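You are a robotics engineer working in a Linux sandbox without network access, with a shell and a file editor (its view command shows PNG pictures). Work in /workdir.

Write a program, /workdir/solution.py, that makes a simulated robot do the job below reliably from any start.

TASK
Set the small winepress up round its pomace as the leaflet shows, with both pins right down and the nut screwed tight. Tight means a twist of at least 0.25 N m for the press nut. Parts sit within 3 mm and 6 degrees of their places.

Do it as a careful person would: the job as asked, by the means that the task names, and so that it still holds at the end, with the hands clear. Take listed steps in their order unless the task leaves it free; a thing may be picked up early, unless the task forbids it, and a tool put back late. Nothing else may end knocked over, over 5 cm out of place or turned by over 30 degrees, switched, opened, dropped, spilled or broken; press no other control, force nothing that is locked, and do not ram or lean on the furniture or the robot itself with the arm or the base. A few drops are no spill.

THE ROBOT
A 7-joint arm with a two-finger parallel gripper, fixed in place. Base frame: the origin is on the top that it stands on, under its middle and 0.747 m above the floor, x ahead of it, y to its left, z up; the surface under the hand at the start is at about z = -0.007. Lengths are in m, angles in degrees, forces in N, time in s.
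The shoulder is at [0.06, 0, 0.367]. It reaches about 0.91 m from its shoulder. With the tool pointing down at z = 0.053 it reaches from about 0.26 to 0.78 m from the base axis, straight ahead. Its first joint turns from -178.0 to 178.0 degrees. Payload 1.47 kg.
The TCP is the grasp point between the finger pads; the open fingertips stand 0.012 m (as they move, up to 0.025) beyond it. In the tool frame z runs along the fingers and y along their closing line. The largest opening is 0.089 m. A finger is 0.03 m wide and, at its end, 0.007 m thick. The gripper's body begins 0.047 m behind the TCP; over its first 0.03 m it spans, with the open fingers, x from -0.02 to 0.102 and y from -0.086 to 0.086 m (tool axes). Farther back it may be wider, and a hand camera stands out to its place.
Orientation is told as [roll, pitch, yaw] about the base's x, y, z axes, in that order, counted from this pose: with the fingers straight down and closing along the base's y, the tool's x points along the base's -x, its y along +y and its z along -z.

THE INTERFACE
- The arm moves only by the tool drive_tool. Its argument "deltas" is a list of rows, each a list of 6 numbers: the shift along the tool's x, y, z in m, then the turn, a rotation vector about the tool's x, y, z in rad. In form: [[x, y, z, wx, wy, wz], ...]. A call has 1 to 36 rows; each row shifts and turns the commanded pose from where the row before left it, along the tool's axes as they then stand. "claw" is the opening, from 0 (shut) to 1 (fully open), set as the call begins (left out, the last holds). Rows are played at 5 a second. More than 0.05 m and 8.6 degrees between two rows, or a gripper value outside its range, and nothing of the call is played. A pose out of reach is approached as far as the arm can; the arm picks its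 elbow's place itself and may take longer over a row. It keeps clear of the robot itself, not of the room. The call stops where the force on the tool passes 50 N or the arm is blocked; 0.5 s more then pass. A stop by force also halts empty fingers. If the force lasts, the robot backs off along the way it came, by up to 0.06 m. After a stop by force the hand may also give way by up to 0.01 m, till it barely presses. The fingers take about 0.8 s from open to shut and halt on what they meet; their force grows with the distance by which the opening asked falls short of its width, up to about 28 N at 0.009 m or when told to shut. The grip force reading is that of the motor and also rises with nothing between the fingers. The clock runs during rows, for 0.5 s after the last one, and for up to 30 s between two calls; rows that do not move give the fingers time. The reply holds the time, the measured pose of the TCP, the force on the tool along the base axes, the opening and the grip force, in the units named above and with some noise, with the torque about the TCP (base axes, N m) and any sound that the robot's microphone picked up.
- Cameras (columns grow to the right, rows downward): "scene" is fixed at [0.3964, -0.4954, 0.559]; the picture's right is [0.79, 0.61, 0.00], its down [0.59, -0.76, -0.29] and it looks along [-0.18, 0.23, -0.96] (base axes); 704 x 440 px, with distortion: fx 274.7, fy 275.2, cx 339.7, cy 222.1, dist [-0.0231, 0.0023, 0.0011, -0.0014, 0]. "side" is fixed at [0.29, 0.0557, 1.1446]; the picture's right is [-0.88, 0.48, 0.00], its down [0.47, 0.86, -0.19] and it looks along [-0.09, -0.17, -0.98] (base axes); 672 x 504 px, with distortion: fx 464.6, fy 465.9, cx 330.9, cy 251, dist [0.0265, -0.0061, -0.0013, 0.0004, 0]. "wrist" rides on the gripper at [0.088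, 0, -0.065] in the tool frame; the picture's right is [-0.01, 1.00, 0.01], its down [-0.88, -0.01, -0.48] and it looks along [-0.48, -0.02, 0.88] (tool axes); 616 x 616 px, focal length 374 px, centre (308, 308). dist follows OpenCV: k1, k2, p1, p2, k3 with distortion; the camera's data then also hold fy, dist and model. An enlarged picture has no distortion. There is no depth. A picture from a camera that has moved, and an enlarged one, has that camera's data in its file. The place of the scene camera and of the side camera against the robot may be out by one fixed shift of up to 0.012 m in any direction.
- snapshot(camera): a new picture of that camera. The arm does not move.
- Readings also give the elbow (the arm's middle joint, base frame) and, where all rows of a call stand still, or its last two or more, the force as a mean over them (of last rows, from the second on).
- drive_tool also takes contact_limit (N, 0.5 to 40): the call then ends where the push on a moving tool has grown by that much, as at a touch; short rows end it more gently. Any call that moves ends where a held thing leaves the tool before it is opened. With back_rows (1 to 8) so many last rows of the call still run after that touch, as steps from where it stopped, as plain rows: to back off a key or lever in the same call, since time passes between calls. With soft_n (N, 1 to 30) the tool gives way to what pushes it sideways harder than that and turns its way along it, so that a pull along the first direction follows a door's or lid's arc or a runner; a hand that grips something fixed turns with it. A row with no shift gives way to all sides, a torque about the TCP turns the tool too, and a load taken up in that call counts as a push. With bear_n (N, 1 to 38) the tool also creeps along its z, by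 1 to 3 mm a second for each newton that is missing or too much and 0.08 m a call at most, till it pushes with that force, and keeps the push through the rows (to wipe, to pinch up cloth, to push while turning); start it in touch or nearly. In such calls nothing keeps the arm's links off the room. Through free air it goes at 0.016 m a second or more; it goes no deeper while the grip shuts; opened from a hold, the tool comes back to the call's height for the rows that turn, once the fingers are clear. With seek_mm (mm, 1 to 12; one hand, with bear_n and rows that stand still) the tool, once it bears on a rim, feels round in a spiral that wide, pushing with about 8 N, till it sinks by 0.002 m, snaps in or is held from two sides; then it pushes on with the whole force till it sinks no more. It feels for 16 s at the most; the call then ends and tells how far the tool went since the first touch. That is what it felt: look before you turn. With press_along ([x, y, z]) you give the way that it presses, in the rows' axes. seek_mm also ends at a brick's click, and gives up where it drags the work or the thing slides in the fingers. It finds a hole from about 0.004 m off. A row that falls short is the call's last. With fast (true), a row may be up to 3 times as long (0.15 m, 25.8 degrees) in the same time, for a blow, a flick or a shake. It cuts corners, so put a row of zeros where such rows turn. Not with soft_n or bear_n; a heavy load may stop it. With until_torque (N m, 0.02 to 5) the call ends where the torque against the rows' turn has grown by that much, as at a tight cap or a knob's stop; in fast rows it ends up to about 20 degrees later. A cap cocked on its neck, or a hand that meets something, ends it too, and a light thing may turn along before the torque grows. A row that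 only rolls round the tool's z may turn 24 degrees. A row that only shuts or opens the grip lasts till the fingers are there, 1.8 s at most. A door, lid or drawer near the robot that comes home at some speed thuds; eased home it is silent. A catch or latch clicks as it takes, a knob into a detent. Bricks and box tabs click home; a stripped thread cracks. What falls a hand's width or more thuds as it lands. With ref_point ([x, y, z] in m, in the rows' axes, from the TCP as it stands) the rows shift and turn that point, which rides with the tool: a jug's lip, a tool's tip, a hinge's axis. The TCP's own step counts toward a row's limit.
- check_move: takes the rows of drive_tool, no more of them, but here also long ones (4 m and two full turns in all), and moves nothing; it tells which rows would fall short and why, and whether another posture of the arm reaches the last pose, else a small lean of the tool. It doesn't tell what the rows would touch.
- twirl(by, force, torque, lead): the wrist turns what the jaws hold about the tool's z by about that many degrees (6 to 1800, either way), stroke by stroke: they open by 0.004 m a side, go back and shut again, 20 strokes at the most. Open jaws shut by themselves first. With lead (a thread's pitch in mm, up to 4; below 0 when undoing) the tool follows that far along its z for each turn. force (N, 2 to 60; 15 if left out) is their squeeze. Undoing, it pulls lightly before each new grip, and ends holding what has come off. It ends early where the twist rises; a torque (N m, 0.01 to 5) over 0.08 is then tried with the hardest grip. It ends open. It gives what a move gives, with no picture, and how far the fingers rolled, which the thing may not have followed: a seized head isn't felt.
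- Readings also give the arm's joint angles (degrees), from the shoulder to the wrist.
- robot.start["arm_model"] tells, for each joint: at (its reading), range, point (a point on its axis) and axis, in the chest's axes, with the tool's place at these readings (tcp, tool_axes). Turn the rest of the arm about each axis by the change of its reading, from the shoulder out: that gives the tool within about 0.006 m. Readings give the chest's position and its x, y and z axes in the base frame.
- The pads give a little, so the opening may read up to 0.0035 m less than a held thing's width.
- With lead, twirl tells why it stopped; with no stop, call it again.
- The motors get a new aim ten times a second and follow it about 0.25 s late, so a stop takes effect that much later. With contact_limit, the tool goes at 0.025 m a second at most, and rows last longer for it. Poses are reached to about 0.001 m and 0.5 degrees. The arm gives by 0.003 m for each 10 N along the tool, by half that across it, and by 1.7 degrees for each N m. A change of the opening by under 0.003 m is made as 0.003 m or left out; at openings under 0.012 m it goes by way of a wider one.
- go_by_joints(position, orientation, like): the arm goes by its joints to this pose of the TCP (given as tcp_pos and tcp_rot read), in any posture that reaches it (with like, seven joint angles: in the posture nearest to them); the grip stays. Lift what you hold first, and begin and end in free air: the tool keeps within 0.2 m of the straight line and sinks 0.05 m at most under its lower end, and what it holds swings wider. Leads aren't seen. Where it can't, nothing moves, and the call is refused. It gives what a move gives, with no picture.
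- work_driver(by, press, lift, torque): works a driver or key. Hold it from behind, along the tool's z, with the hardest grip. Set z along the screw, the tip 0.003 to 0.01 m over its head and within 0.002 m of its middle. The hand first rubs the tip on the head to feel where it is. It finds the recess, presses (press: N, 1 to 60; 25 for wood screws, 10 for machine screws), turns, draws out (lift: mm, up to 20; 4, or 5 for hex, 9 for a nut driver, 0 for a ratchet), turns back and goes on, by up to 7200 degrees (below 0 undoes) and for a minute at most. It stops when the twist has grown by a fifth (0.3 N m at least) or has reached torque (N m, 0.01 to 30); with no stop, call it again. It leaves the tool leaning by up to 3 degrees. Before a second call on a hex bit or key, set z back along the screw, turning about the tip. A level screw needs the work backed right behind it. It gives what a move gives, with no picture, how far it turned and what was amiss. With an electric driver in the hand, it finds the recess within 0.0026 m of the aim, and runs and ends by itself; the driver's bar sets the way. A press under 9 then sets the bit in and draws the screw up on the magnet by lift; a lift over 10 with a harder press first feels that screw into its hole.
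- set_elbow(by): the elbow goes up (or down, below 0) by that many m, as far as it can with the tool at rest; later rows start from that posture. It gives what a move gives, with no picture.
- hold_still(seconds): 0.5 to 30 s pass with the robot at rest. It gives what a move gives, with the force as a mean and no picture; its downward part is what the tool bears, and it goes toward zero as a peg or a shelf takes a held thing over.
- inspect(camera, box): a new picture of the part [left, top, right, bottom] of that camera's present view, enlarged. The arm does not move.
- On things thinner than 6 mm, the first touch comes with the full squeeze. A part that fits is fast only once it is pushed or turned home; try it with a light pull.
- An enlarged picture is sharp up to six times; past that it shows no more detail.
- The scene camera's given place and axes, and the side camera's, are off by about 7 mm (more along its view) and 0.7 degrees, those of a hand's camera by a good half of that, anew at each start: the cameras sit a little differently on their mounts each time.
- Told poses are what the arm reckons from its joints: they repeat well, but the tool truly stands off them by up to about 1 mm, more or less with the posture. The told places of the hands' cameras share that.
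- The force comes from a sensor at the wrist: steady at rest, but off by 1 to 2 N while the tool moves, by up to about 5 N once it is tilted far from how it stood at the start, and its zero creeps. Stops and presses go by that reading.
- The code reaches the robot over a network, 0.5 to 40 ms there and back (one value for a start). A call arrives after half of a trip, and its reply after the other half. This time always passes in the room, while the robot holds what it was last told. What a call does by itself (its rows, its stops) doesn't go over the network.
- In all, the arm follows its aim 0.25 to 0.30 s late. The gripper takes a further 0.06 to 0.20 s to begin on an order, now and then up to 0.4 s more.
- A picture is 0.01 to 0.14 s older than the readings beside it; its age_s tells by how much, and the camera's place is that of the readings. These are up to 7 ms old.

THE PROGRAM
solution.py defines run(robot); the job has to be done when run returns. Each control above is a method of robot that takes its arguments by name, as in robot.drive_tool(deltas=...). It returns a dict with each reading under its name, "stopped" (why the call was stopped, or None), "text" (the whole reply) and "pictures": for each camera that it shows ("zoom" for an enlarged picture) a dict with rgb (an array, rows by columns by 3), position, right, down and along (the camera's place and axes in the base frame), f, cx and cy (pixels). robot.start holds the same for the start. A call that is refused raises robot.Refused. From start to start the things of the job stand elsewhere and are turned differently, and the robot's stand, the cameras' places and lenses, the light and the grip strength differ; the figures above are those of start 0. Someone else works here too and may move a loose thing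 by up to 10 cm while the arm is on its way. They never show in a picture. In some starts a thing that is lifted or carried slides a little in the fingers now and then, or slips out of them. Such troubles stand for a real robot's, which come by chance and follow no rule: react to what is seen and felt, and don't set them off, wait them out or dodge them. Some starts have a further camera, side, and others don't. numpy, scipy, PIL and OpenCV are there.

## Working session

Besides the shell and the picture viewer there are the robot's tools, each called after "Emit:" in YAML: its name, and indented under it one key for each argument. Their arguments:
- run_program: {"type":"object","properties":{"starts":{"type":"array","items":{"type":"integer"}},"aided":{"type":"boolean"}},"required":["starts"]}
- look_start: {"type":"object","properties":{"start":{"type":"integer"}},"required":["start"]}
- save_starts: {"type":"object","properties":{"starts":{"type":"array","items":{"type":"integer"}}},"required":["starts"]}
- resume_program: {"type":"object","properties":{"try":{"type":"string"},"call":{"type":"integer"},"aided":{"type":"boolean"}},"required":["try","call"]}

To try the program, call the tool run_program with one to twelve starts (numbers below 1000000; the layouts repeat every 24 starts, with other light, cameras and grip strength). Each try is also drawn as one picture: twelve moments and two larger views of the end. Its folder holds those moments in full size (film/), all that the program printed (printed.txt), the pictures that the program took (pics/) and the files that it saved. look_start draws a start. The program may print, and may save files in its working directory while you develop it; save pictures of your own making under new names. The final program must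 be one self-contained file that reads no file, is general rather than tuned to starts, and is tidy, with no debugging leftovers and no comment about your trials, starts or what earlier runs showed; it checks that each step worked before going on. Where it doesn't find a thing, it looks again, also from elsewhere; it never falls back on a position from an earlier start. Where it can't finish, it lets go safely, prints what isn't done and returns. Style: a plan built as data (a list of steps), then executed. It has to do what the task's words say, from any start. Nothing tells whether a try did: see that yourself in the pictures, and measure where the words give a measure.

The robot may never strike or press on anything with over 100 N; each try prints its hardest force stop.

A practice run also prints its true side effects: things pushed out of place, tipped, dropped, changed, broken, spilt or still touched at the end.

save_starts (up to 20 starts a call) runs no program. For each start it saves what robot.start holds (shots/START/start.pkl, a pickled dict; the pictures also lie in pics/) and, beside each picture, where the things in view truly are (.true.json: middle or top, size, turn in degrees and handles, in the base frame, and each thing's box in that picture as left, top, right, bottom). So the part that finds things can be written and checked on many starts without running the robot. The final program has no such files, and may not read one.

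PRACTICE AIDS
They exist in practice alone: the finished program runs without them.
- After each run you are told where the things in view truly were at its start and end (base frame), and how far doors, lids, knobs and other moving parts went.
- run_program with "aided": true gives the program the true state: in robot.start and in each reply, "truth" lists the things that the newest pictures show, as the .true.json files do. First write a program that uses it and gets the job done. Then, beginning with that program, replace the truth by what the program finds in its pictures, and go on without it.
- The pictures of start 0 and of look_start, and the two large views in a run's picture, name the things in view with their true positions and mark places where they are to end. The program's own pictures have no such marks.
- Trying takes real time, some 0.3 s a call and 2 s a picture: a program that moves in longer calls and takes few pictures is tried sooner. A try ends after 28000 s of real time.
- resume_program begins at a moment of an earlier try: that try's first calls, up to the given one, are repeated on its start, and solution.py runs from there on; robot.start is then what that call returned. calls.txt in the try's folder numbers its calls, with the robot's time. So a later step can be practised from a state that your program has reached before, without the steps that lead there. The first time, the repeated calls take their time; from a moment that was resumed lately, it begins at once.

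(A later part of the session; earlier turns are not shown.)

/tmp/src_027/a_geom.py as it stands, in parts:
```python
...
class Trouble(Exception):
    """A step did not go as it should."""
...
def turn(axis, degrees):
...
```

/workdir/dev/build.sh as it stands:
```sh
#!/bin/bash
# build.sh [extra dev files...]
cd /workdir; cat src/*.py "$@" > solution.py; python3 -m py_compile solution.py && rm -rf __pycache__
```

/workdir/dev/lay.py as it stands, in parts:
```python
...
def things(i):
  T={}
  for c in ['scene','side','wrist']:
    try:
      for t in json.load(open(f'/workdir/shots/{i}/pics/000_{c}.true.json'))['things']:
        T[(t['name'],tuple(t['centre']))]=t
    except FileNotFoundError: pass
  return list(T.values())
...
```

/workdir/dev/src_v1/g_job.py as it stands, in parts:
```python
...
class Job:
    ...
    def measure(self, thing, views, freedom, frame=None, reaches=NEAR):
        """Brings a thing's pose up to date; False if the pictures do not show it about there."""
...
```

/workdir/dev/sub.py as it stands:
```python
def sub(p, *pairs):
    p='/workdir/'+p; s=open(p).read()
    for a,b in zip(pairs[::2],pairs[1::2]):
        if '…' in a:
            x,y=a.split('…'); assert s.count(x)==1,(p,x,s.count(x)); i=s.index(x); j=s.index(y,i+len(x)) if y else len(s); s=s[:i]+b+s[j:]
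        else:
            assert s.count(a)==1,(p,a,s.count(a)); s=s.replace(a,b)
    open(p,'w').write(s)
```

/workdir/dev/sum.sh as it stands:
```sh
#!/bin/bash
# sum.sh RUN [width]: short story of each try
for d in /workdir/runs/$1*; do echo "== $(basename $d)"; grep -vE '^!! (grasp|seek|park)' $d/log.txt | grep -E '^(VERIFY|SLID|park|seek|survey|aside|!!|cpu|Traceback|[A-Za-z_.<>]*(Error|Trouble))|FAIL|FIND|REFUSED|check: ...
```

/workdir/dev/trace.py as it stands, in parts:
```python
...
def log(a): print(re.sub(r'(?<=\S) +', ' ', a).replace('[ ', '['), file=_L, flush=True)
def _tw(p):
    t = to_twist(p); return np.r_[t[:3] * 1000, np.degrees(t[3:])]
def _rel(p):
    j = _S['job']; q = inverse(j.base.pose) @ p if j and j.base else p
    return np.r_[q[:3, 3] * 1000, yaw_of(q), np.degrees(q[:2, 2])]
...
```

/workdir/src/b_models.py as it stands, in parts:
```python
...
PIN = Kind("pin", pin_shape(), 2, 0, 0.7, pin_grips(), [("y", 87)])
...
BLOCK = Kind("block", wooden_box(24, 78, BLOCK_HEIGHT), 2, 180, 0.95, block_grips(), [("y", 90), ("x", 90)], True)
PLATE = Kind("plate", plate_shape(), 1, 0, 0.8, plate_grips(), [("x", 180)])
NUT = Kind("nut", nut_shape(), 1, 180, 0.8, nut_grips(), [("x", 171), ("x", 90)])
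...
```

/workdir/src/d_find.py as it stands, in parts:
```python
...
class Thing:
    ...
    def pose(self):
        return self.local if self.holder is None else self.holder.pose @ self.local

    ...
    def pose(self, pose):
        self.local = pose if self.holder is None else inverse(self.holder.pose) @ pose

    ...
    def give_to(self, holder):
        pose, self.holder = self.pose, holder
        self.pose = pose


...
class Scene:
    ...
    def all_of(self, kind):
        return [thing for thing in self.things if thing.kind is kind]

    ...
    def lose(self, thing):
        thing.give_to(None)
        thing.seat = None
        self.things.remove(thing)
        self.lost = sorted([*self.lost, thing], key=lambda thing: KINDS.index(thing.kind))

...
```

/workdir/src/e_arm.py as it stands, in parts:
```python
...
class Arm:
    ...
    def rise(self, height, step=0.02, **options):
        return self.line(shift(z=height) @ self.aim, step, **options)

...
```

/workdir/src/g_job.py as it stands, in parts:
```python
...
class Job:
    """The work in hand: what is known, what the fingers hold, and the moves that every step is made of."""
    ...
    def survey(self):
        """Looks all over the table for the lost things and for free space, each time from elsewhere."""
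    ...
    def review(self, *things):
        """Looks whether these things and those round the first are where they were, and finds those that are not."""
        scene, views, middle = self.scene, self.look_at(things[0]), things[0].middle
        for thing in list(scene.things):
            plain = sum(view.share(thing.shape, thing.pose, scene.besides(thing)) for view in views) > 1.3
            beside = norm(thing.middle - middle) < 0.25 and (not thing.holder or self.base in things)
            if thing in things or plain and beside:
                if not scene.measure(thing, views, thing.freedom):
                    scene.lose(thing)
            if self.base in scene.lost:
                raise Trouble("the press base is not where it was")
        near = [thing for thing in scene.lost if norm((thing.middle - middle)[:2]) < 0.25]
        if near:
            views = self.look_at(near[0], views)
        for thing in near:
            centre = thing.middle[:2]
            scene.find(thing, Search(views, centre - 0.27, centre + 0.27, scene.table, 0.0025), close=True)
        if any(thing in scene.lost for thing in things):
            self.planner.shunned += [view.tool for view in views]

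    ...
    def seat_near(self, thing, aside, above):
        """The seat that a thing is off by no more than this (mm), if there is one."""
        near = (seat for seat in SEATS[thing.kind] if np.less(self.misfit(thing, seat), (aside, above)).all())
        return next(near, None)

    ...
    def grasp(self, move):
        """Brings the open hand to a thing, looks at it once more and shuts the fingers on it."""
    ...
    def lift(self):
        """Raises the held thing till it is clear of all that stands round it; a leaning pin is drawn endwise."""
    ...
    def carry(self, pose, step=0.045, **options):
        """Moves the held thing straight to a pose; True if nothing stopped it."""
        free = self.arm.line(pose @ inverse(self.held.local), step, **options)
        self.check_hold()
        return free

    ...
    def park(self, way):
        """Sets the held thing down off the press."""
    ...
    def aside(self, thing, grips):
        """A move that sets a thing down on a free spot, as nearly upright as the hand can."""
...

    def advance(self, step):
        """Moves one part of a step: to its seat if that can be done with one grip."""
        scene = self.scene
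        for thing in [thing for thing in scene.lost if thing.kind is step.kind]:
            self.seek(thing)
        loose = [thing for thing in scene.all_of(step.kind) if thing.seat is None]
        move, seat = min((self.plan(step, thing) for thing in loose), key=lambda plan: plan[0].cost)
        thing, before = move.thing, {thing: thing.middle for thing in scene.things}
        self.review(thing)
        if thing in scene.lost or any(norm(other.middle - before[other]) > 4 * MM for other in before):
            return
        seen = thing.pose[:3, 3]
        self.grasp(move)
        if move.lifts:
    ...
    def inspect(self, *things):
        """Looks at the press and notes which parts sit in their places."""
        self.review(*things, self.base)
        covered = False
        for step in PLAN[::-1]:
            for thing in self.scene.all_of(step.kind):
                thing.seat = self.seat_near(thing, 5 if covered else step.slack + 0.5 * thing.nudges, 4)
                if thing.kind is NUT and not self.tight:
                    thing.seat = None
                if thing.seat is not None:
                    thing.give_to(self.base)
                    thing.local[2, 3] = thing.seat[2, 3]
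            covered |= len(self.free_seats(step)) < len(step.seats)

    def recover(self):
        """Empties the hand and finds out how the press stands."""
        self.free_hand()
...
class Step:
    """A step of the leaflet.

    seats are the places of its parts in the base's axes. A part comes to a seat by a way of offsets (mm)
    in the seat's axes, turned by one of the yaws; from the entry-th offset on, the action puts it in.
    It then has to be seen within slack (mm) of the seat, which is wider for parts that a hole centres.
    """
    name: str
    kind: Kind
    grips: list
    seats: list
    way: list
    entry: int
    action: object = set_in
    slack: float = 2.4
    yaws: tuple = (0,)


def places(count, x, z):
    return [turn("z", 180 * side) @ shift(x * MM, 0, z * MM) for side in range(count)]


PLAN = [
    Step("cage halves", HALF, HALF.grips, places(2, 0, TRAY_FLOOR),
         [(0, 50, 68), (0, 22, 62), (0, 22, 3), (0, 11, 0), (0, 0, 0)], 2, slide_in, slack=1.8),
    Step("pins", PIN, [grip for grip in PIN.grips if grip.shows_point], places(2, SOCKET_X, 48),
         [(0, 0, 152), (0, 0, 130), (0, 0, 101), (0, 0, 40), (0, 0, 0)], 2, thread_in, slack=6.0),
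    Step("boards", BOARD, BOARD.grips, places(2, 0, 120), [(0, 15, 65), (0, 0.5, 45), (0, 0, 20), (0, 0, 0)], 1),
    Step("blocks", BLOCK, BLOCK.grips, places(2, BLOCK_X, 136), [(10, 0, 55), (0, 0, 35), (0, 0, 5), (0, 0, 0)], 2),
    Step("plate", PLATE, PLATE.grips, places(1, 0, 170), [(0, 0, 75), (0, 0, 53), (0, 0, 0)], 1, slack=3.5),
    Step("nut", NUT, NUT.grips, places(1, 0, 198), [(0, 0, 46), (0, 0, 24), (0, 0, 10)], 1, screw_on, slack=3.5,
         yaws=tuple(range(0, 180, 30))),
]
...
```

```bash
cd /workdir && python3 - <<'E'
exec(open('/workdir/dev/sub.py').read())
sub('src/g_job.py',
'''                    scene.lose(thing)
            if self.base in scene.lost:
''','''                    scene.lose(thing)
            elif beside and thing.holder and 0.01 < things[0].pose[2, 3] - thing.pose[2, 3] < 0.04:
                scene.measure(thing, views, thing.freedom)
            if self.base in scene.lost:
''',
'''        """Looks whether these things and those round the first are where they were, and finds those that are not."""
''','''        """Measures these things and those round and under the first, and finds those that are not where they were."""
''',
'''    def advance(self, step):''','''    def take_off(self, thing):
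        """Sets a part aside again, so that the one under it can be set right."""
        move = not self.tight and self.aside(thing, thing.kind.grips)
        if not move:
            raise Trouble(f"the {thing.kind.name} cannot be taken off")
        self.grasp(move)
        self.lift()
        self.park(move.way)

    def advance(self, step):''',
'''        scene = self.scene
        for thing in [thing for thing in scene.lost''','''        scene = self.scene
        for thing in [thing for kind in step.under for thing in scene.all_of(kind) if thing.seat is not None]:
            self.take_off(thing)
        for thing in [thing for thing in scene.lost''',
'''        covered = False
        for step in PLAN[::-1]:…    def recover''','''        for step in PLAN[::-1]:
            covered = any(thing.seat is not None and thing.kind in step.under for thing in self.scene.things)
            least = 5.0 if self.tight else 3.5 * covered
            for thing in self.scene.all_of(step.kind):
                thing.seat = self.seat_near(thing, max(step.slack + 0.5 * thing.nudges, least), 4)
                if thing.kind is NUT and not self.tight:
                    thing.seat = None
                if thing.seat is not None:
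                    thing.give_to(self.base)
                    thing.local[2, 3] = thing.seat[2, 3]

''',
'''        """Looks at the press and notes which parts sit in their places."""''',
'''        """Looks at the press and notes which parts sit in their places; covered ones are seen less exactly."""''',
'''which is wider for parts that a hole centres.
''','''which is wider for parts that a hole centres.
    under names the parts that later keep it from being moved, the uppermost first.
''',
'''    yaws: tuple = (0,)
''','''    yaws: tuple = (0,)
    under: tuple = ()
''',
'slide_in, slack=1.8)','slide_in, slack=1.8, under=(PIN,))',
'''places(2, 0, 120), [(0, 15, 65), (0, 0.5, 45), (0, 0, 20), (0, 0, 0)], 1),''','''places(2, 0, 120),
         [(0, 15, 65), (0, 0.5, 45), (0, 0, 20), (0, 0, 0)], 1, under=(PLATE, BLOCK)),''',
'''136), [(10, 0, 55), (0, 0, 35), (0, 0, 5), (0, 0, 0)], 2),''','''136),
         [(10, 0, 55), (0, 0, 35), (0, 0, 5), (0, 0, 0)], 2, under=(PLATE,)),''',
'''170), [(0, 0, 75)''','''170),
         [(0, 0, 75)''',
'''198), [(0, 0, 46), (0, 0, 24), (0, 0, 10)], 1, screw_on, slack=3.5,
         yaws''','''198),
         [(0, 0, 46), (0, 0, 24), (0, 0, 10)], 1, screw_on, slack=3.5, yaws''')
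E
cat > dev/force.py <<'E'
_lg = Job.let_go
def _let(s, holder=None):
    if holder and s.held.kind is PLATE and not _S.get('forced'):
        _S['forced'] = 1; s.arm.rise(-0.0005); s.carry(s.held.pose @ turn('z', 10), rest=2); log('!! forced turn')
    _lg(s, holder)
Job.let_go = _let
E
awk 'length>120' src/*.py; dev/build.sh dev/trace.py dev/force.py
```

```text
(no output)
```

Emit:
run_program:
  starts: [101,83]
  aided: true

```text
start 101: the program ran to its end; ended at 901 s after 517 calls; force stops 0; side effects: none; picture: runs/031_start101/film.png
truly, at the start (base frame, m): press base middle [0.329, -0.22, 0.108], turned -77.0 degrees; cage half middle [0.389, 0.119, 0.054], turned 2.0 degrees; cage half middle [0.372, -0.474, 0.054], turned -61.0 degrees; locking pin middle [0.213, -0.663, 0.063], turned -82.0 degrees; locking pin middle [0.264, -0.658, 0.063], turned -53.0 degrees; half-moon board middle [0.352, -0.012, 0.021], turned 133.0 degrees; press block middle [0.172, 0.303, 0.016], turned -119.0 degrees; half-moon board middle [0.18, 0.112, 0.021], turned -133.0 degrees; press block middle [0.413, 0.253, 0.016], turned -139.0 degrees; pressure plate middle [0.018, -0.403, 0.013], turned -166.0 degrees; press nut middle [0.178, -0.523, 0.014], turned -120.0 degrees; leaflet middle [0.654, -0.199, 0.131], turned -81.0 degrees
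truly, at the end (base frame, m): press base middle [0.329, -0.22, 0.108], turned -77.0 degrees; cage half middle [0.347, -0.216, 0.099], turned 103.0 degrees; cage half middle [0.286, -0.23, 0.099], turned -76.0 degrees; locking pin middle [0.337, -0.306, 0.106], turned -167.0 degrees; locking pin middle [0.297, -0.139, 0.106], turned 43.0 degrees; half-moon board middle [0.346, -0.216, 0.141], turned 103.0 degrees; press block middle [0.311, -0.196, 0.152], turned -76.0 degrees; half-moon board middle [0.289, -0.23, 0.141], turned -76.0 degrees; press block middle [0.322, -0.251, 0.152], turned 103.0 degrees; pressure plate middle [0.317, -0.223, 0.183], turned -103.0 degrees; press nut middle [0.317, -0.223, 0.212], turned 171.0 degrees
The press is set up and its nut is tight.

start 83: the program ran to its end; ended at 846 s after 479 calls; force stops 0; side effects: none; picture: runs/031_start83/film.png
truly, at the start (base frame, m): press base middle [0.349, -0.293, 0.099], turned -87.0 degrees; cage half middle [0.496, 0.052, 0.045], turned 26.0 degrees; cage half middle [0.399, -0.552, 0.045], turned -154.0 degrees; locking pin middle [0.336, -0.723, 0.055], turned -74.0 degrees; locking pin middle [0.387, -0.711, 0.055], turned -108.0 degrees; half-moon board middle [0.339, -0.029, 0.013], turned -65.0 degrees; press block middle [0.453, 0.174, 0.007], turned -42.0 degrees; half-moon board middle [0.226, -0.5, 0.013], turned -102.0 degrees; press block middle [0.269, 0.132, 0.007], turned 39.0 degrees; pressure plate middle [0.098, -0.474, 0.004], turned -112.0 degrees; press nut middle [0.118, -0.212, 0.005], turned -106.0 degrees; pin block middle [0.361, -0.717, 0.01], turned 14.0 degrees; leaflet middle [0.636, -0.266, 0.123], turned -84.0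 degrees
truly, at the end (base frame, m): press base middle [0.349, -0.293, 0.099], turned -87.0 degrees; cage half middle [0.305, -0.296, 0.09], turned -87.0 degrees; cage half middle [0.368, -0.292, 0.09], turned 93.0 degrees; locking pin middle [0.339, -0.379, 0.098], turned 49.0 degrees; locking pin middle [0.332, -0.21, 0.098], turned -134.0 degrees; half-moon board middle [0.365, -0.292, 0.133], turned 92.0 degrees; press block middle [0.335, -0.264, 0.143], turned 92.0 degrees; half-moon board middle [0.307, -0.295, 0.133], turned -87.0 degrees; press block middle [0.338, -0.322, 0.143], turned -88.0 degrees; pressure plate middle [0.337, -0.294, 0.174], turned 30.0 degrees; press nut middle [0.336, -0.293, 0.203], turned -110.0 degrees; leaflet middle [0.636, -0.266, 0.123], turned -84.0 degrees
The press is set up and its nut is tight.
```

```bash
cd /workdir && cat > dev/q.sh <<'E'
#!/bin/bash
/workdir/dev/sum.sh $1 80 40 | sed 's/SLID[0-9]* [a-z ]* [0-9]mm [0-9]deg[^;]*; //g; s/survey@2; //; s/the held thing left the tool/LEFT/g; s/V nut[^E]*//; s/!! fingers do not hold the//g; s/seek [^;]*; //g' | cut -c1-${2:-500}
E
chmod +x dev/q.sh; dev/q.sh 031; dev/build.sh dev/trace.py
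```

```text
== 031_start101
!! forced turn; END 1.1 0.4 1.1 1.2 0.5 1.1 0.7 1.4 0.3 0.3; 
== 031_start83
!! forced turn; END 0.8 0.5 2.3 1.6 1.4 1.0 1.7 0.4 0.6 0.8; 
```

```bash
cd /workdir && sed -i 's/rise(-0.0005)/rise(-0.003, rest=2)/' dev/force.py && dev/build.sh dev/trace.py dev/force.py
```

```text
(no output)
```

Emit:
run_program:
  starts: [108,109,110,111,112,113]
  aided: true

```text
start 108: the program ran to its end; ended at 850 s after 502 calls; force stops 0; side effects: none; picture: runs/032_start108/film.png
truly, at the start (base frame, m): press base middle [0.336, -0.359, 0.104], turned -84.0 degrees; cage half middle [0.448, 0.01, 0.05], turned -80.0 degrees; cage half middle [0.393, -0.566, 0.05], turned -100.0 degrees; locking pin middle [0.415, -0.723, 0.06], turned -88.0 degrees; locking pin middle [0.467, -0.721, 0.06], turned -39.0 degrees; half-moon board middle [0.214, -0.137, 0.018], turned 156.0 degrees; press block middle [0.366, -0.128, 0.012], turned -92.0 degrees; half-moon board middle [0.183, -0.691, 0.018], turned 150.0 degrees; press block middle [0.295, 0.074, 0.012], turned -5.0 degrees; pressure plate middle [0.096, -0.534, 0.009], turned -112.0 degrees; press nut middle [0.238, 0.019, 0.01], turned 89.0 degrees; leaflet middle [0.6, -0.361, 0.128], turned -85.0 degrees
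truly, at the end (base frame, m): press base middle [0.336, -0.36, 0.104], turned -84.0 degrees; cage half middle [0.355, -0.357, 0.095], turned 96.0 degrees; cage half middle [0.292, -0.364, 0.095], turned -84.0 degrees; locking pin middle [0.332, -0.445, 0.103], turned 107.0 degrees; locking pin middle [0.316, -0.277, 0.103], turned -54.0 degrees; half-moon board middle [0.354, -0.358, 0.138], turned 95.0 degrees; press block middle [0.328, -0.388, 0.148], turned -84.0 degrees; half-moon board middle [0.296, -0.364, 0.138], turned -84.0 degrees; press block middle [0.321, -0.332, 0.148], turned 96.0 degrees; pressure plate middle [0.324, -0.361, 0.179], turned 177.0 degrees; press nut middle [0.324, -0.361, 0.208], turned -108.0 degrees; leaflet middle [0.6, -0.361, 0.128], turned -85.0 degrees
The press is set up and its nut is tight.

start 109: the program ran to its end; ended at 932 s after 542 calls; force stops 0; side effects: none; picture: runs/032_start109/film.png
truly, at the start (base frame, m): press base middle [0.254, -0.118, 0.104], turned -95.0 degrees; cage half middle [0.416, 0.147, 0.05], turned -92.0 degrees; cage half middle [0.388, -0.374, 0.05], turned 87.0 degrees; locking pin middle [0.253, -0.53, 0.06], turned -69.0 degrees; locking pin middle [0.299, -0.51, 0.06], turned -73.0 degrees; half-moon board middle [-0.01, -0.501, 0.018], turned -82.0 degrees; press block middle [0.194, 0.225, 0.012], turned -172.0 degrees; half-moon board middle [0.446, 0.371, 0.018], turned 79.0 degrees; press block middle [0.217, 0.33, 0.012], turned 178.0 degrees; pressure plate middle [0.165, -0.287, 0.009], turned -77.0 degrees; press nut middle [0.221, 0.105, 0.01], turned -23.0 degrees
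truly, at the end (base frame, m): press base middle [0.254, -0.118, 0.104], turned -95.0 degrees; cage half middle [0.21, -0.114, 0.095], turned -95.0 degrees; cage half middle [0.273, -0.12, 0.095], turned 85.0 degrees; locking pin middle [0.235, -0.201, 0.102], turned 37.0 degrees; locking pin middle [0.249, -0.032, 0.102], turned -44.0 degrees; half-moon board middle [0.214, -0.115, 0.138], turned -94.0 degrees; press block middle [0.244, -0.09, 0.148], turned 86.0 degrees; half-moon board middle [0.272, -0.119, 0.138], turned 85.0 degrees; press block middle [0.24, -0.146, 0.148], turned 86.0 degrees; pressure plate middle [0.242, -0.116, 0.179], turned 86.0 degrees; press nut middle [0.242, -0.117, 0.208], turned -89.0 degrees
The press is set up and its nut is tight.

start 110: the program ran to its end; ended at 870 s after 501 calls; force stops 0; side effects: none; picture: runs/032_start110/film.png
truly, at the start (base frame, m): press base middle [0.316, -0.363, 0.099], turned -93.0 degrees; cage half middle [0.401, -0.043, 0.045], turned 164.0 degrees; cage half middle [0.411, -0.577, 0.045], turned 103.0 degrees; locking pin middle [0.326, -0.796, 0.055], turned -61.0 degrees; locking pin middle [0.372, -0.771, 0.055], turned -22.0 degrees; half-moon board middle [0.09, -0.231, 0.013], turned -52.0 degrees; press block middle [0.511, 0.06, 0.007], turned -43.0 degrees; half-moon board middle [0.308, 0.189, 0.013], turned 120.0 degrees; press block middle [0.326, 0.058, 0.007], turned -82.0 degrees; pressure plate middle [0.237, -0.606, 0.004], turned 92.0 degrees; press nut middle [0.075, -0.626, 0.005], turned -90.0 degrees; leaflet middle [0.614, -0.353, 0.123], turned -95.0 degrees
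truly, at the end (base frame, m): press base middle [0.316, -0.363, 0.099], turned -93.0 degrees; cage half middle [0.334, -0.362, 0.09], turned 87.0 degrees; cage half middle [0.272, -0.359, 0.09], turned -93.0 degrees; locking pin middle [0.307, -0.276, 0.098], turned -62.0 degrees; locking pin middle [0.299, -0.446, 0.098], turned 158.0 degrees; half-moon board middle [0.333, -0.363, 0.133], turned 88.0 degrees; press block middle [0.303, -0.391, 0.143], turned 88.0 degrees; half-moon board middle [0.274, -0.361, 0.133], turned -93.0 degrees; press block middle [0.305, -0.333, 0.143], turned 88.0 degrees; pressure plate middle [0.303, -0.362, 0.174], turned 8.0 degrees; press nut middle [0.303, -0.362, 0.203], turned -116.0 degrees; leaflet middle [0.614, -0.353, 0.123], turned -95.0 degrees
The press is set up and its nut is tight.

start 111: the program ran to its end; ended at 1043 s after 590 calls; force stops 0; side effects: none; picture: runs/032_start111/film.png
truly, at the start (base frame, m): press base middle [0.295, -0.074, 0.102], turned -76.0 degrees; cage half middle [0.351, 0.192, 0.048], turned -89.0 degrees; cage half middle [0.335, -0.312, 0.048], turned 92.0 degrees; locking pin middle [0.39, -0.513, 0.058], turned -73.0 degrees; locking pin middle [0.438, -0.499, 0.058], turned -71.0 degrees; half-moon board middle [0.262, 0.116, 0.016], turned -91.0 degrees; press block middle [0.272, 0.413, 0.01], turned -8.0 degrees; half-moon board middle [0.111, -0.433, 0.016], turned -159.0 degrees; press block middle [0.487, 0.335, 0.01], turned -164.0 degrees; pressure plate middle [0.223, -0.259, 0.007], turned -36.0 degrees; press nut middle [0.142, 0.258, 0.008], turned 79.0 degrees; apple juice bottle middle [0.729, 0.374, 0.148], turned -116.0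 degrees; apple juice bottle middle [0.675, 0.498, 0.148], turned -56.0 degrees
truly, at the end (base frame, m): press base middle [0.295, -0.074, 0.102], turned -77.0 degrees; cage half middle [0.314, -0.07, 0.093], turned 103.0 degrees; cage half middle [0.253, -0.085, 0.093], turned -77.0 degrees; locking pin middle [0.303, -0.159, 0.101], turned 119.0 degrees; locking pin middle [0.264, 0.005, 0.101], turned -14.0 degrees; half-moon board middle [0.255, -0.084, 0.136], turned -76.0 degrees; press block middle [0.277, -0.051, 0.146], turned -76.0 degrees; half-moon board middle [0.312, -0.07, 0.136], turned 103.0 degrees; press block middle [0.29, -0.106, 0.146], turned 103.0 degrees; pressure plate middle [0.283, -0.078, 0.177], turned 64.0 degrees; press nut middle [0.283, -0.077, 0.206], turned -38.0 degrees; leaflet middle [0.554, -0.145, 0.126], turned -98.0 degrees
The press is set up and its nut is tight.

start 112: the program ran to its end; ended at 1376 s after 837 calls; force stops 0; side effects: none; picture: runs/032_start112/film.png
truly, at the start (base frame, m): press base middle [0.275, -0.234, 0.104], turned -107.0 degrees; cage half middle [0.393, 0.006, 0.05], turned -18.0 degrees; cage half middle [0.394, -0.409, 0.05], turned 21.0 degrees; locking pin middle [0.33, -0.658, 0.059], turned -80.0 degrees; locking pin middle [0.38, -0.656, 0.059], turned -87.0 degrees; half-moon board middle [0.223, -0.019, 0.017], turned -68.0 degrees; press block middle [0.457, 0.152, 0.012], turned 58.0 degrees; half-moon board middle [0.297, 0.138, 0.017], turned 30.0 degrees; press block middle [0.165, 0.251, 0.012], turned 81.0 degrees; pressure plate middle [0.21, -0.428, 0.009], turned 150.0 degrees; press nut middle [0.195, -0.617, 0.01], turned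 163.0 degrees
truly, at the end (base frame, m): press base middle [0.275, -0.234, 0.104], turned -107.0 degrees; cage half middle [0.232, -0.222, 0.095], turned -107.0 degrees; cage half middle [0.293, -0.24, 0.095], turned 73.0 degrees; locking pin middle [0.287, -0.148, 0.102], turned 39.0 degrees; locking pin middle [0.239, -0.311, 0.102], turned -6.0 degrees; half-moon board middle [0.234, -0.222, 0.137], turned -107.0 degrees; press block middle [0.255, -0.256, 0.148], turned -107.0 degrees; half-moon board middle [0.292, -0.24, 0.137], turned 73.0 degrees; press block middle [0.271, -0.203, 0.148], turned -107.0 degrees; pressure plate middle [0.263, -0.232, 0.179], turned -119.0 degrees; press nut middle [0.263, -0.231, 0.208], turned -128.0 degrees
The press is set up and its nut is tight.

start 113: the program ran to its end; ended at 926 s after 549 calls; force stops 0; side effects: none; picture: runs/032_start113/film.png
truly, at the start (base frame, m): press base middle [0.39, -0.27, 0.103], turned -76.0 degrees; cage half middle [0.392, 0.019, 0.049], turned -106.0 degrees; cage half middle [0.502, -0.499, 0.049], turned 90.0 degrees; locking pin middle [0.401, -0.7, 0.058], turned -84.0 degrees; locking pin middle [0.451, -0.701, 0.058], turned -90.0 degrees; half-moon board middle [0.182, -0.082, 0.016], turned -89.0 degrees; press block middle [0.286, -0.019, 0.011], turned 22.0 degrees; half-moon board middle [0.5, 0.249, 0.016], turned 11.0 degrees; press block middle [0.299, 0.085, 0.011], turned 8.0 degrees; pressure plate middle [0.203, -0.465, 0.008], turned 30.0 degrees; press nut middle [0.277, -0.61, 0.009], turned 28.0 degrees
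truly, at the end (base frame, m): press base middle [0.39, -0.27, 0.103], turned -76.0 degrees; cage half middle [0.348, -0.282, 0.094], turned -75.0 degrees; cage half middle [0.409, -0.266, 0.094], turned 105.0 degrees; locking pin middle [0.4, -0.355, 0.101], turned 125.0 degrees; locking pin middle [0.357, -0.192, 0.101], turned -122.0 degrees; half-moon board middle [0.35, -0.28, 0.136], turned -75.0 degrees; press block middle [0.372, -0.247, 0.147], turned 105.0 degrees; half-moon board middle [0.406, -0.267, 0.136], turned 105.0 degrees; press block middle [0.385, -0.302, 0.147], turned -76.0 degrees; pressure plate middle [0.379, -0.274, 0.178], turned -31.0 degrees; press nut middle [0.378, -0.273, 0.207], turned -99.0 degrees; leaflet middle [0.687, -0.224, 0.126], turned -71.0 degrees
The press is set up and its nut is tight.
```

```bash
cd /workdir && dev/q.sh 032 700; dev/build.sh dev/trace.py
```

```text
== 032_start108
V half 2.2/0.1 NO n0@74; !! forced turn; END 1.0 0.7 1.4 1.7 1.5 2.1 1.9 1.5 0.5 0.5; 
== 032_start109
!! forced turn; END 0.4 0.5 1.0 0.2 2.2 1.5 1.0 1.5 1.0 0.5; 
== 032_start110
!! forced turn; END 2.5 1.7 2.0 1.6 1.3 1.0 1.2 1.4 0.6 0.6; 
== 032_start111
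#318 LEFT;  block; FIND345 block True 0.85; !! forced turn; END 0.4 1.7 1.6 1.5 1.5 1.1 1.5 2.1 1.2 0.3; 
== 032_start112
V half 2.0/1.2 NO n0@76; #161 LEFT;  pin; FIND204 pin True 0.88; PIC330x2 plate FAIL 0.04; FIND339 plate True 0.84; park@361; #466 LEFT;  block; FIND480 block True 0.84; park@501; #528 LEFT;  block; FIND554 block True 0.91; !! forced turn; aside ['plate', '']@661; park@668; END 1.1 0.7 1.4 1.0 0.9 1.3 1.1 0.6 1.7 0.7; 
== 032_start113
park@251; V block 2.5/0.3 NO n7@377; !! forced turn; END 1.7 0.7 1.6 1.5 0.8 1.2 1.5 1.8 1.5 0.1; 
```

```bash
cd /workdir && ls runs | tail -7 && grep -n "VERIFY\|forced\|^aside\|^park" runs/032_start112/log.txt | tail -9 | tr '\n' ';'; echo; dev/build.sh; awk 'length>120' solution.py; grep -n -i "truth\|pickle\|open(\|trace\|start [0-9]\|trial\|forced" solution.py; python3 -m pyflakes solution.py 2>&1 | head; wc solution.py
```

```text
031_start83
032_start108
032_start109
032_start110
032_start111
032_start112
032_start113
790:park [''] (next call 501);934:VERIFY block 1.7/0.1 n8@595;1018:!! forced turn;1038:VERIFY plate 0.6/0.3 n8@660;1040:aside ['plate', ''] (next call 661);1051:park [''] (next call 668);1102:VERIFY block 1.9/0.1 n8@698;1154:VERIFY plate 1.1/0.3 n9@727;1285:VERIFY nut 0.2/0.4 n10@837;
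python3.13: No module named pyflakes
  2147  12939 105164 solution.py
```

```bash
cd /workdir && awk '/def nudge/,/# -------.* putting parts in/' src/g_job.py && awk '/^PLAN = /,/^SEATS/' src/g_job.py
```

```text
    def nudge(self, step, seat, seen):
        """Sets right the held thing that was seen beside its seat; a small miss may recur, so it aims a bit past."""
        miss = apply(inverse(self.at(seat)), seen)[:2]
        step.action(self, seat @ shift(*-miss / 2) if norm(miss) < 3.5 * MM else seat)

    def take_off(self, thing):
        """Sets a part aside again, so that the one under it can be set right."""
        move = not self.tight and self.aside(thing, thing.kind.grips)
        if not move:
            raise Trouble(f"the {thing.kind.name} cannot be taken off")
        self.grasp(move)
        self.lift()
        self.park(move.way)

    def advance(self, step):
        """Moves one part of a step: to its seat if that can be done with one grip."""
        scene = self.scene
        for thing in [thing for kind in step.under for thing in scene.all_of(kind) if thing.seat is not None]:
            self.take_off(thing)
        for thing in [thing for thing in scene.lost if thing.kind is step.kind]:
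            self.seek(thing)
        loose = [thing for thing in scene.all_of(step.kind) if thing.seat is None]
        move, seat = min((self.plan(step, thing) for thing in loose), key=lambda plan: plan[0].cost)
        thing, before = move.thing, {thing: thing.middle for thing in scene.things}
        self.review(thing)
        if thing in scene.lost or any(norm(other.middle - before[other]) > 4 * MM for other in before):
            return
        seen = thing.pose[:3, 3]
        self.grasp(move)
        if move.lifts:
            self.lift()
            if not self.sight() and self.bare:
                self.set_down()
                self.let_go()
                raise Trouble("the press base is not where it was")
        if seat is None and move.lifts:
            self.park(move.way)
        elif seat is None:
            self.carry(shift(z=MM) @ move.way[-1], contact_limit=6)
            self.let_go()
        elif move.lifts:
            self.travel(move.way[0] @ inverse(thing.local))
            self.deliver(step, self.turned_to(thing, seat))
        else:
            self.nudge(step, self.turned_to(thing, seat), seen)
        if seat is not None:
            thing.nudges = 0 if move.lifts else thing.nudges + 1
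            self.inspect(thing)

    def inspect(self, *things):
        """Looks at the press and notes which parts sit in their places; covered ones are seen less exactly."""
        self.review(*things, self.base)
        for step in PLAN[::-1]:
            covered = any(thing.seat is not None and thing.kind in step.under for thing in self.scene.things)
            least = 5.0 if self.tight else 3.5 * covered
            for thing in self.scene.all_of(step.kind):
                thing.seat = self.seat_near(thing, max(step.slack + 0.5 * thing.nudges, least), 4)
                if thing.kind is NUT and not self.tight:
                    thing.seat = None
                if thing.seat is not None:
                    thing.give_to(self.base)
                    thing.local[2, 3] = thing.seat[2, 3]

    def recover(self):
        """Empties the hand and finds out how the press stands."""
        self.free_hand()
        if self.base in self.scene.lost:
            self.survey()
        self.inspect()


# ---------------------------------------------------------------- putting parts in
PLAN = [
    Step("cage halves", HALF, HALF.grips, places(2, 0, TRAY_FLOOR),
         [(0, 50, 68), (0, 22, 62), (0, 22, 3), (0, 11, 0), (0, 0, 0)], 2, slide_in, slack=1.8, under=(PIN,)),
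    Step("pins", PIN, [grip for grip in PIN.grips if grip.shows_point], places(2, SOCKET_X, 48),
         [(0, 0, 152), (0, 0, 130), (0, 0, 101), (0, 0, 40), (0, 0, 0)], 2, thread_in, slack=6.0),
    Step("boards", BOARD, BOARD.grips, places(2, 0, 120),
         [(0, 15, 65), (0, 0.5, 45), (0, 0, 20), (0, 0, 0)], 1, under=(PLATE, BLOCK)),
    Step("blocks", BLOCK, BLOCK.grips, places(2, BLOCK_X, 136),
         [(10, 0, 55), (0, 0, 35), (0, 0, 5), (0, 0, 0)], 2, under=(PLATE,)),
    Step("plate", PLATE, PLATE.grips, places(1, 0, 170),
         [(0, 0, 75), (0, 0, 53), (0, 0, 0)], 1, slack=3.5),
    Step("nut", NUT, NUT.grips, places(1, 0, 198),
         [(0, 0, 46), (0, 0, 24), (0, 0, 10)], 1, screw_on, slack=3.5, yaws=tuple(range(0, 180, 30))),
]
SEATS = {step.kind: step.seats for step in PLAN}
```

Emit:
run_program:
  starts: [114,115,116,117,118,119,120,121,122]

```text
start 114: the program ran to its end; ended at 1034 s after 617 calls; force stops 0; side effects: none; picture: runs/033_start114/film.png
truly, at the start (base frame, m): press base middle [0.36, -0.048, 0.108], turned -121.0 degrees; cage half middle [0.431, 0.194, 0.054], turned -59.0 degrees; cage half middle [0.334, -0.306, 0.054], turned 178.0 degrees; locking pin middle [0.167, -0.485, 0.064], turned -105.0 degrees; locking pin middle [0.217, -0.478, 0.064], turned -107.0 degrees; half-moon board middle [0.18, 0.105, 0.022], turned -88.0 degrees; press block middle [0.435, 0.386, 0.016], turned -124.0 degrees; half-moon board middle [0.032, -0.254, 0.022], turned -4.0 degrees; press block middle [0.471, 0.473, 0.016], turned 81.0 degrees; pressure plate middle [0.056, -0.492, 0.013], turned 92.0 degrees; press nut middle [0.171, 0.267, 0.014], turned 125.0 degrees; leaflet middle [0.615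, -0.141, 0.132], turned -94.0 degrees
truly, at the end (base frame, m): press base middle [0.36, -0.048, 0.108], turned -121.0 degrees; cage half middle [0.376, -0.057, 0.099], turned 59.0 degrees; cage half middle [0.322, -0.025, 0.099], turned -122.0 degrees; locking pin middle [0.393, 0.031, 0.106], turned 125.0 degrees; locking pin middle [0.305, -0.113, 0.106], turned 155.0 degrees; half-moon board middle [0.325, -0.026, 0.142], turned -121.0 degrees; press block middle [0.364, -0.017, 0.152], turned -122.0 degrees; half-moon board middle [0.375, -0.056, 0.142], turned 58.0 degrees; press block middle [0.334, -0.066, 0.152], turned -122.0 degrees; pressure plate middle [0.349, -0.041, 0.183], turned 91.0 degrees; press nut middle [0.349, -0.041, 0.212], turned -80.0 degrees; leaflet middle [0.615, -0.141, 0.132], turned -94.0 degrees
Looking again: the fingers do not hold the block
Looking again: the fingers do not hold the block
The press is set up and its nut is tight.

start 115: the program ran to its end; ended at 951 s after 543 calls; force stops 0; side effects: none; picture: runs/033_start115/film.png
truly, at the start (base frame, m): press base middle [0.316, -0.231, 0.102], turned -90.0 degrees; cage half middle [0.383, 0.072, 0.048], turned -96.0 degrees; cage half middle [0.358, -0.437, 0.048], turned 177.0 degrees; locking pin middle [0.499, -0.655, 0.057], turned -72.0 degrees; locking pin middle [0.547, -0.639, 0.057], turned -72.0 degrees; half-moon board middle [0.225, -0.014, 0.015], turned -93.0 degrees; press block middle [0.305, 0.019, 0.01], turned 3.0 degrees; half-moon board middle [0.285, -0.598, 0.015], turned 114.0 degrees; press block middle [0.344, 0.255, 0.01], turned 170.0 degrees; pressure plate middle [0.185, -0.442, 0.007], turned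 137.0 degrees; press nut middle [0.237, 0.137, 0.008], turned 100.0 degrees; leaflet middle [0.598, -0.17, 0.126], turned -83.0 degrees
truly, at the end (base frame, m): press base middle [0.316, -0.231, 0.102], turned -90.0 degrees; cage half middle [0.272, -0.231, 0.093], turned -90.0 degrees; cage half middle [0.335, -0.231, 0.093], turned 90.0 degrees; locking pin middle [0.303, -0.316, 0.1], turned 42.0 degrees; locking pin middle [0.305, -0.146, 0.1], turned -107.0 degrees; half-moon board middle [0.275, -0.231, 0.135], turned -91.0 degrees; press block middle [0.304, -0.202, 0.146], turned 90.0 degrees; half-moon board middle [0.334, -0.232, 0.135], turned 90.0 degrees; press block middle [0.304, -0.26, 0.146], turned 90.0 degrees; pressure plate middle [0.304, -0.231, 0.177], turned 52.0 degrees; press nut middle [0.304, -0.231, 0.206], turned -113.0 degrees
The press is set up and its nut is tight.

start 116: the program ran to its end; ended at 1143 s after 714 calls; force stops 0; side effects: none; picture: runs/033_start116/film.png
truly, at the start (base frame, m): press base middle [0.363, 0.029, 0.106], turned -135.0 degrees; cage half middle [0.626, 0.086, 0.052], turned -97.0 degrees; cage half middle [0.404, -0.243, 0.052], turned 49.0 degrees; locking pin middle [0.186, -0.228, 0.061], turned -111.0 degrees; locking pin middle [0.234, -0.248, 0.061], turned -147.0 degrees; half-moon board middle [0.518, 0.208, 0.019], turned -52.0 degrees; press block middle [0.556, 0.352, 0.014], turned -50.0 degrees; half-moon board middle [0.623, 0.458, 0.019], turned 96.0 degrees; press block middle [0.699, 0.307, 0.014], turned 105.0 degrees; pressure plate middle [0.203, -0.088, 0.011], turned 78.0 degrees; press nut middle [0.089, -0.21, 0.012], turned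 143.0 degrees; leaflet middle [0.686, -0.208, 0.13], turned -133.0 degrees; pin block middle [0.21, -0.238, 0.017], turned -21.0 degrees
truly, at the end (base frame, m): press base middle [0.363, 0.029, 0.106], turned -135.0 degrees; cage half middle [0.332, 0.06, 0.097], turned -135.0 degrees; cage half middle [0.376, 0.016, 0.097], turned 45.0 degrees; locking pin middle [0.415, 0.098, 0.104], turned 32.0 degrees; locking pin middle [0.295, -0.023, 0.104], turned -74.0 degrees; half-moon board middle [0.375, 0.017, 0.139], turned 45.0 degrees; press block middle [0.372, 0.056, 0.15], turned -135.0 degrees; half-moon board middle [0.332, 0.059, 0.139], turned -135.0 degrees; press block middle [0.334, 0.019, 0.15], turned 46.0 degrees; pressure plate middle [0.354, 0.037, 0.181], turned -162.0 degrees; press nut middle [0.354, 0.037, 0.21], turned -158.0 degrees
Looking again: the fingers do not hold the pin
Looking again: the pin has slid too far in the fingers
Looking again: the pin has slid too far in the fingers
Looking again: the fingers do not hold the block
The press is set up and its nut is tight.

start 117: the program ran to its end; ended at 967 s after 577 calls; force stops 0; side effects: none; picture: runs/033_start117/film.png
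truly, at the start (base frame, m): press base middle [0.355, 0.073, 0.099], turned -98.0 degrees; cage half middle [0.455, 0.298, 0.045], turned -67.0 degrees; cage half middle [0.402, -0.221, 0.045], turned 98.0 degrees; locking pin middle [0.292, -0.43, 0.055], turned -37.0 degrees; locking pin middle [0.333, -0.402, 0.055], turned -36.0 degrees; half-moon board middle [0.322, 0.255, 0.013], turned 169.0 degrees; press block middle [0.358, 0.395, 0.007], turned -96.0 degrees; half-moon board middle [0.217, -0.194, 0.013], turned -97.0 degrees; press block middle [0.388, 0.485, 0.007], turned 51.0 degrees; pressure plate middle [0.063, -0.216, 0.004], turned 9.0 degrees; press nut middle [0.202, 0.333, 0.005], turned 40.0 degrees; leaflet middle [0.659, -0.068, 0.123], turned -113.0 degrees
truly, at the end (base frame, m): press base middle [0.355, 0.073, 0.099], turned -98.0 degrees; cage half middle [0.373, 0.071, 0.09], turned 81.0 degrees; cage half middle [0.311, 0.08, 0.09], turned -99.0 degrees; locking pin middle [0.329, -0.008, 0.097], turned 44.0 degrees; locking pin middle [0.355, 0.16, 0.097], turned 15.0 degrees; half-moon board middle [0.372, 0.071, 0.133], turned 82.0 degrees; press block middle [0.347, 0.104, 0.143], turned -99.0 degrees; half-moon board middle [0.314, 0.079, 0.133], turned -99.0 degrees; press block middle [0.338, 0.048, 0.143], turned 81.0 degrees; pressure plate middle [0.343, 0.075, 0.174], turned 89.0 degrees; press nut middle [0.342, 0.075, 0.203], turned -61.0 degrees
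Looking again: the pin has slid too far in the fingers
The press is set up and its nut is tight.

start 118: the program ran to its end; ended at 979 s after 584 calls; force stops 0; side effects: none; picture: runs/033_start118/film.png
truly, at the start (base frame, m): press base middle [0.462, -0.004, 0.102], turned -153.0 degrees; cage half middle [0.646, 0.214, 0.048], turned -138.0 degrees; cage half middle [0.363, -0.199, 0.048], turned 138.0 degrees; locking pin middle [0.198, -0.314, 0.057], turned -77.0 degrees; locking pin middle [0.249, -0.327, 0.057], turned -125.0 degrees; half-moon board middle [0.494, 0.277, 0.015], turned -132.0 degrees; press block middle [0.501, 0.396, 0.01], turned 175.0 degrees; half-moon board middle [0.154, -0.167, 0.015], turned 115.0 degrees; press block middle [0.688, 0.091, 0.01], turned -62.0 degrees; pressure plate middle [0.305, 0.212, 0.007], turned -53.0 degrees; press nut middle [0.754, 0.464, 0.008], turned 148.0 degrees; leaflet middle [0.724, -0.168, 0.125], turned -134.0 degrees
truly, at the end (base frame, m): press base middle [0.462, -0.004, 0.102], turned -153.0 degrees; cage half middle [0.47, -0.021, 0.093], turned 27.0 degrees; cage half middle [0.442, 0.035, 0.093], turned -153.0 degrees; locking pin middle [0.532, 0.045, 0.1], turned 114.0 degrees; locking pin middle [0.38, -0.032, 0.1], turned -84.0 degrees; half-moon board middle [0.443, 0.033, 0.135], turned -154.0 degrees; press block middle [0.43, -0.006, 0.146], turned 26.0 degrees; half-moon board middle [0.469, -0.02, 0.135], turned 27.0 degrees; press block middle [0.481, 0.02, 0.146], turned -153.0 degrees; pressure plate middle [0.455, 0.007, 0.177], turned 175.0 degrees; press nut middle [0.456, 0.007, 0.206], turned -145.0 degrees
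Looking again: the fingers do not hold the nut
Looking again: the nut is not where it was
The press is set up and its nut is tight.

start 119: the program ran to its end; ended at 883 s after 543 calls; force stops 0; side effects: none; picture: runs/033_start119/film.png
truly, at the start (base frame, m): press base middle [0.238, -0.227, 0.109], turned -138.0 degrees; cage half middle [0.479, -0.065, 0.055], turned 138.0 degrees; cage half middle [0.134, -0.424, 0.055], turned 56.0 degrees; locking pin middle [0.015, -0.521, 0.064], turned -127.0 degrees; locking pin middle [0.034, -0.567, 0.064], turned -176.0 degrees; half-moon board middle [0.247, 0.028, 0.022], turned -140.0 degrees; press block middle [0.422, 0.122, 0.017], turned -34.0 degrees; half-moon board middle [-0.09, -0.366, 0.022], turned -164.0 degrees; press block middle [0.635, 0.045, 0.017], turned 93.0 degrees; pressure plate middle [0.005, -0.238, 0.014], turned 143.0 degrees; press nut middle [0.338, 0.155, 0.015], turned -123.0 degrees; pin block middle [0.025, -0.545, 0.02], turned -72.0 degrees
truly, at the end (base frame, m): press base middle [0.238, -0.227, 0.109], turned -138.0 degrees; cage half middle [0.209, -0.194, 0.1], turned -138.0 degrees; cage half middle [0.251, -0.241, 0.1], turned 42.0 degrees; locking pin middle [0.293, -0.162, 0.107], turned 137.0 degrees; locking pin middle [0.167, -0.274, 0.107], turned -154.0 degrees; half-moon board middle [0.249, -0.24, 0.142], turned 42.0 degrees; press block middle [0.253, -0.198, 0.152], turned 42.0 degrees; half-moon board middle [0.21, -0.195, 0.142], turned -139.0 degrees; press block middle [0.21, -0.236, 0.152], turned 42.0 degrees; pressure plate middle [0.229, -0.218, 0.183], turned -156.0 degrees; press nut middle [0.23,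 -0.217, 0.212], turned 108.0 degrees; leaflet middle [0.562, -0.373, 0.132], turned -131.0 degrees
The press is set up and its nut is tight.

start 120: the program ran to its end; ended at 985 s after 600 calls; force stops 0; side effects: none; picture: runs/033_start120/film.png
truly, at the start (base frame, m): press base middle [0.287, -0.289, 0.102], turned -113.0 degrees; cage half middle [0.396, -0.005, 0.048], turned -97.0 degrees; cage half middle [0.296, -0.518, 0.048], turned 80.0 degrees; locking pin middle [0.208, -0.658, 0.058], turned -140.0 degrees; locking pin middle [0.241, -0.696, 0.058], turned -141.0 degrees; half-moon board middle [0.278, -0.067, 0.016], turned -95.0 degrees; press block middle [0.509, 0.072, 0.01], turned 16.0 degrees; half-moon board middle [0.26, 0.059, 0.016], turned 158.0 degrees; press block middle [0.301, 0.266, 0.01], turned 32.0 degrees; pressure plate middle [-0.004, -0.359, 0.007], turned 171.0 degrees; press nut middle [0.056, -0.479, 0.008], turned -6.0 degrees; leaflet middle [0.519, -0.356, 0.126], turned -95.0 degrees
truly, at the end (base frame, m): press base middle [0.287, -0.289, 0.102], turned -113.0 degrees; cage half middle [0.305, -0.298, 0.093], turned 67.0 degrees; cage half middle [0.247, -0.273, 0.093], turned -113.0 degrees; locking pin middle [0.309, -0.207, 0.1], turned 36.0 degrees; locking pin middle [0.242, -0.363, 0.1], turned -34.0 degrees; half-moon board middle [0.249, -0.273, 0.136], turned -113.0 degrees; press block middle [0.265, -0.31, 0.146], turned -113.0 degrees; half-moon board middle [0.303, -0.296, 0.136], turned 67.0 degrees; press block middle [0.287, -0.257, 0.146], turned 67.0 degrees; pressure plate middle [0.275, -0.283, 0.177], turned 172.0 degrees; press nut middle [0.276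, -0.284, 0.206], turned 43.0 degrees; leaflet middle [0.519, -0.356, 0.126], turned -95.0 degrees
Looking again: the fingers do not hold the pin
Looking again: the fingers do not hold the block
The press is set up and its nut is tight.

start 121: the program ran to its end; ended at 919 s after 542 calls; force stops 0; side effects: none; picture: runs/033_start121/film.png
truly, at the start (base frame, m): press base middle [0.38, -0.044, 0.103], turned -49.0 degrees; cage half middle [0.306, 0.253, 0.049], turned -43.0 degrees; cage half middle [0.703, -0.083, 0.049], turned 19.0 degrees; locking pin middle [0.738, -0.253, 0.059], turned -25.0 degrees; locking pin middle [0.761, -0.209, 0.059], turned -3.0 degrees; half-moon board middle [0.209, 0.114, 0.017], turned -138.0 degrees; press block middle [0.249, 0.408, 0.011], turned -70.0 degrees; half-moon board middle [0.155, 0.204, 0.017], turned -51.0 degrees; press block middle [0.023, 0.433, 0.011], turned -114.0 degrees; pressure plate middle [0.505, -0.168, 0.008], turned -61.0 degrees; press nut middle [0.581, -0.379, 0.009], turned -39.0 degrees; leaflet middle [0.553, 0.26, 0.127], turned -56.0 degrees
truly, at the end (base frame, m): press base middle [0.38, -0.044, 0.103], turned -49.0 degrees; cage half middle [0.395, -0.031, 0.094], turned 131.0 degrees; cage half middle [0.347, -0.072, 0.094], turned -48.0 degrees; locking pin middle [0.427, -0.115, 0.102], turned 88.0 degrees; locking pin middle [0.314, 0.012, 0.102], turned -15.0 degrees; half-moon board middle [0.392, -0.032, 0.137], turned 131.0 degrees; press block middle [0.39, -0.074, 0.147], turned 131.0 degrees; half-moon board middle [0.348, -0.071, 0.137], turned -48.0 degrees; press block middle [0.352, -0.031, 0.147], turned 130.0 degrees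; pressure plate middle [0.37, -0.052, 0.178], turned -4.0 degrees; press nut middle [0.37, -0.052, 0.207], turned -11.0 degrees
Looking again: the board is not where it was
The press is set up and its nut is tight.

start 122: the program ran to its end; ended at 909 s after 526 calls; force stops 0; side effects: none; picture: runs/033_start122/film.png
truly, at the start (base frame, m): press base middle [0.342, -0.197, 0.104], turned -78.0 degrees; cage half middle [0.414, 0.146, 0.05], turned 158.0 degrees; cage half middle [0.444, -0.43, 0.05], turned 86.0 degrees; locking pin middle [0.308, -0.58, 0.059], turned -67.0 degrees; locking pin middle [0.354, -0.56, 0.059], turned -51.0 degrees; half-moon board middle [0.277, -0.002, 0.017], turned -161.0 degrees; press block middle [0.316, 0.286, 0.012], turned -61.0 degrees; half-moon board middle [0.101, -0.456, 0.017], turned 44.0 degrees; press block middle [0.438, 0.289, 0.012], turned -118.0 degrees; pressure plate middle [0.317, -0.427, 0.009], turned -109.0 degrees; press nut middle [0.472, 0.04, 0.01], turned 8.0 degrees
truly, at the end (base frame, m): press base middle [0.342, -0.197, 0.104], turned -78.0 degrees; cage half middle [0.362, -0.194, 0.095], turned 101.0 degrees; cage half middle [0.299, -0.205, 0.095], turned -79.0 degrees; locking pin middle [0.347, -0.282, 0.102], turned -165.0 degrees; locking pin middle [0.313, -0.116, 0.102], turned 163.0 degrees; half-moon board middle [0.302, -0.206, 0.137], turned -78.0 degrees; press block middle [0.325, -0.173, 0.148], turned -78.0 degrees; half-moon board middle [0.36, -0.193, 0.137], turned 102.0 degrees; press block middle [0.336, -0.229, 0.148], turned 102.0 degrees; pressure plate middle [0.33, -0.2, 0.179], turned 83.0 degrees; press nut middle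 [0.33, -0.2, 0.208], turned -102.0 degrees
The press is set up and its nut is tight.
```

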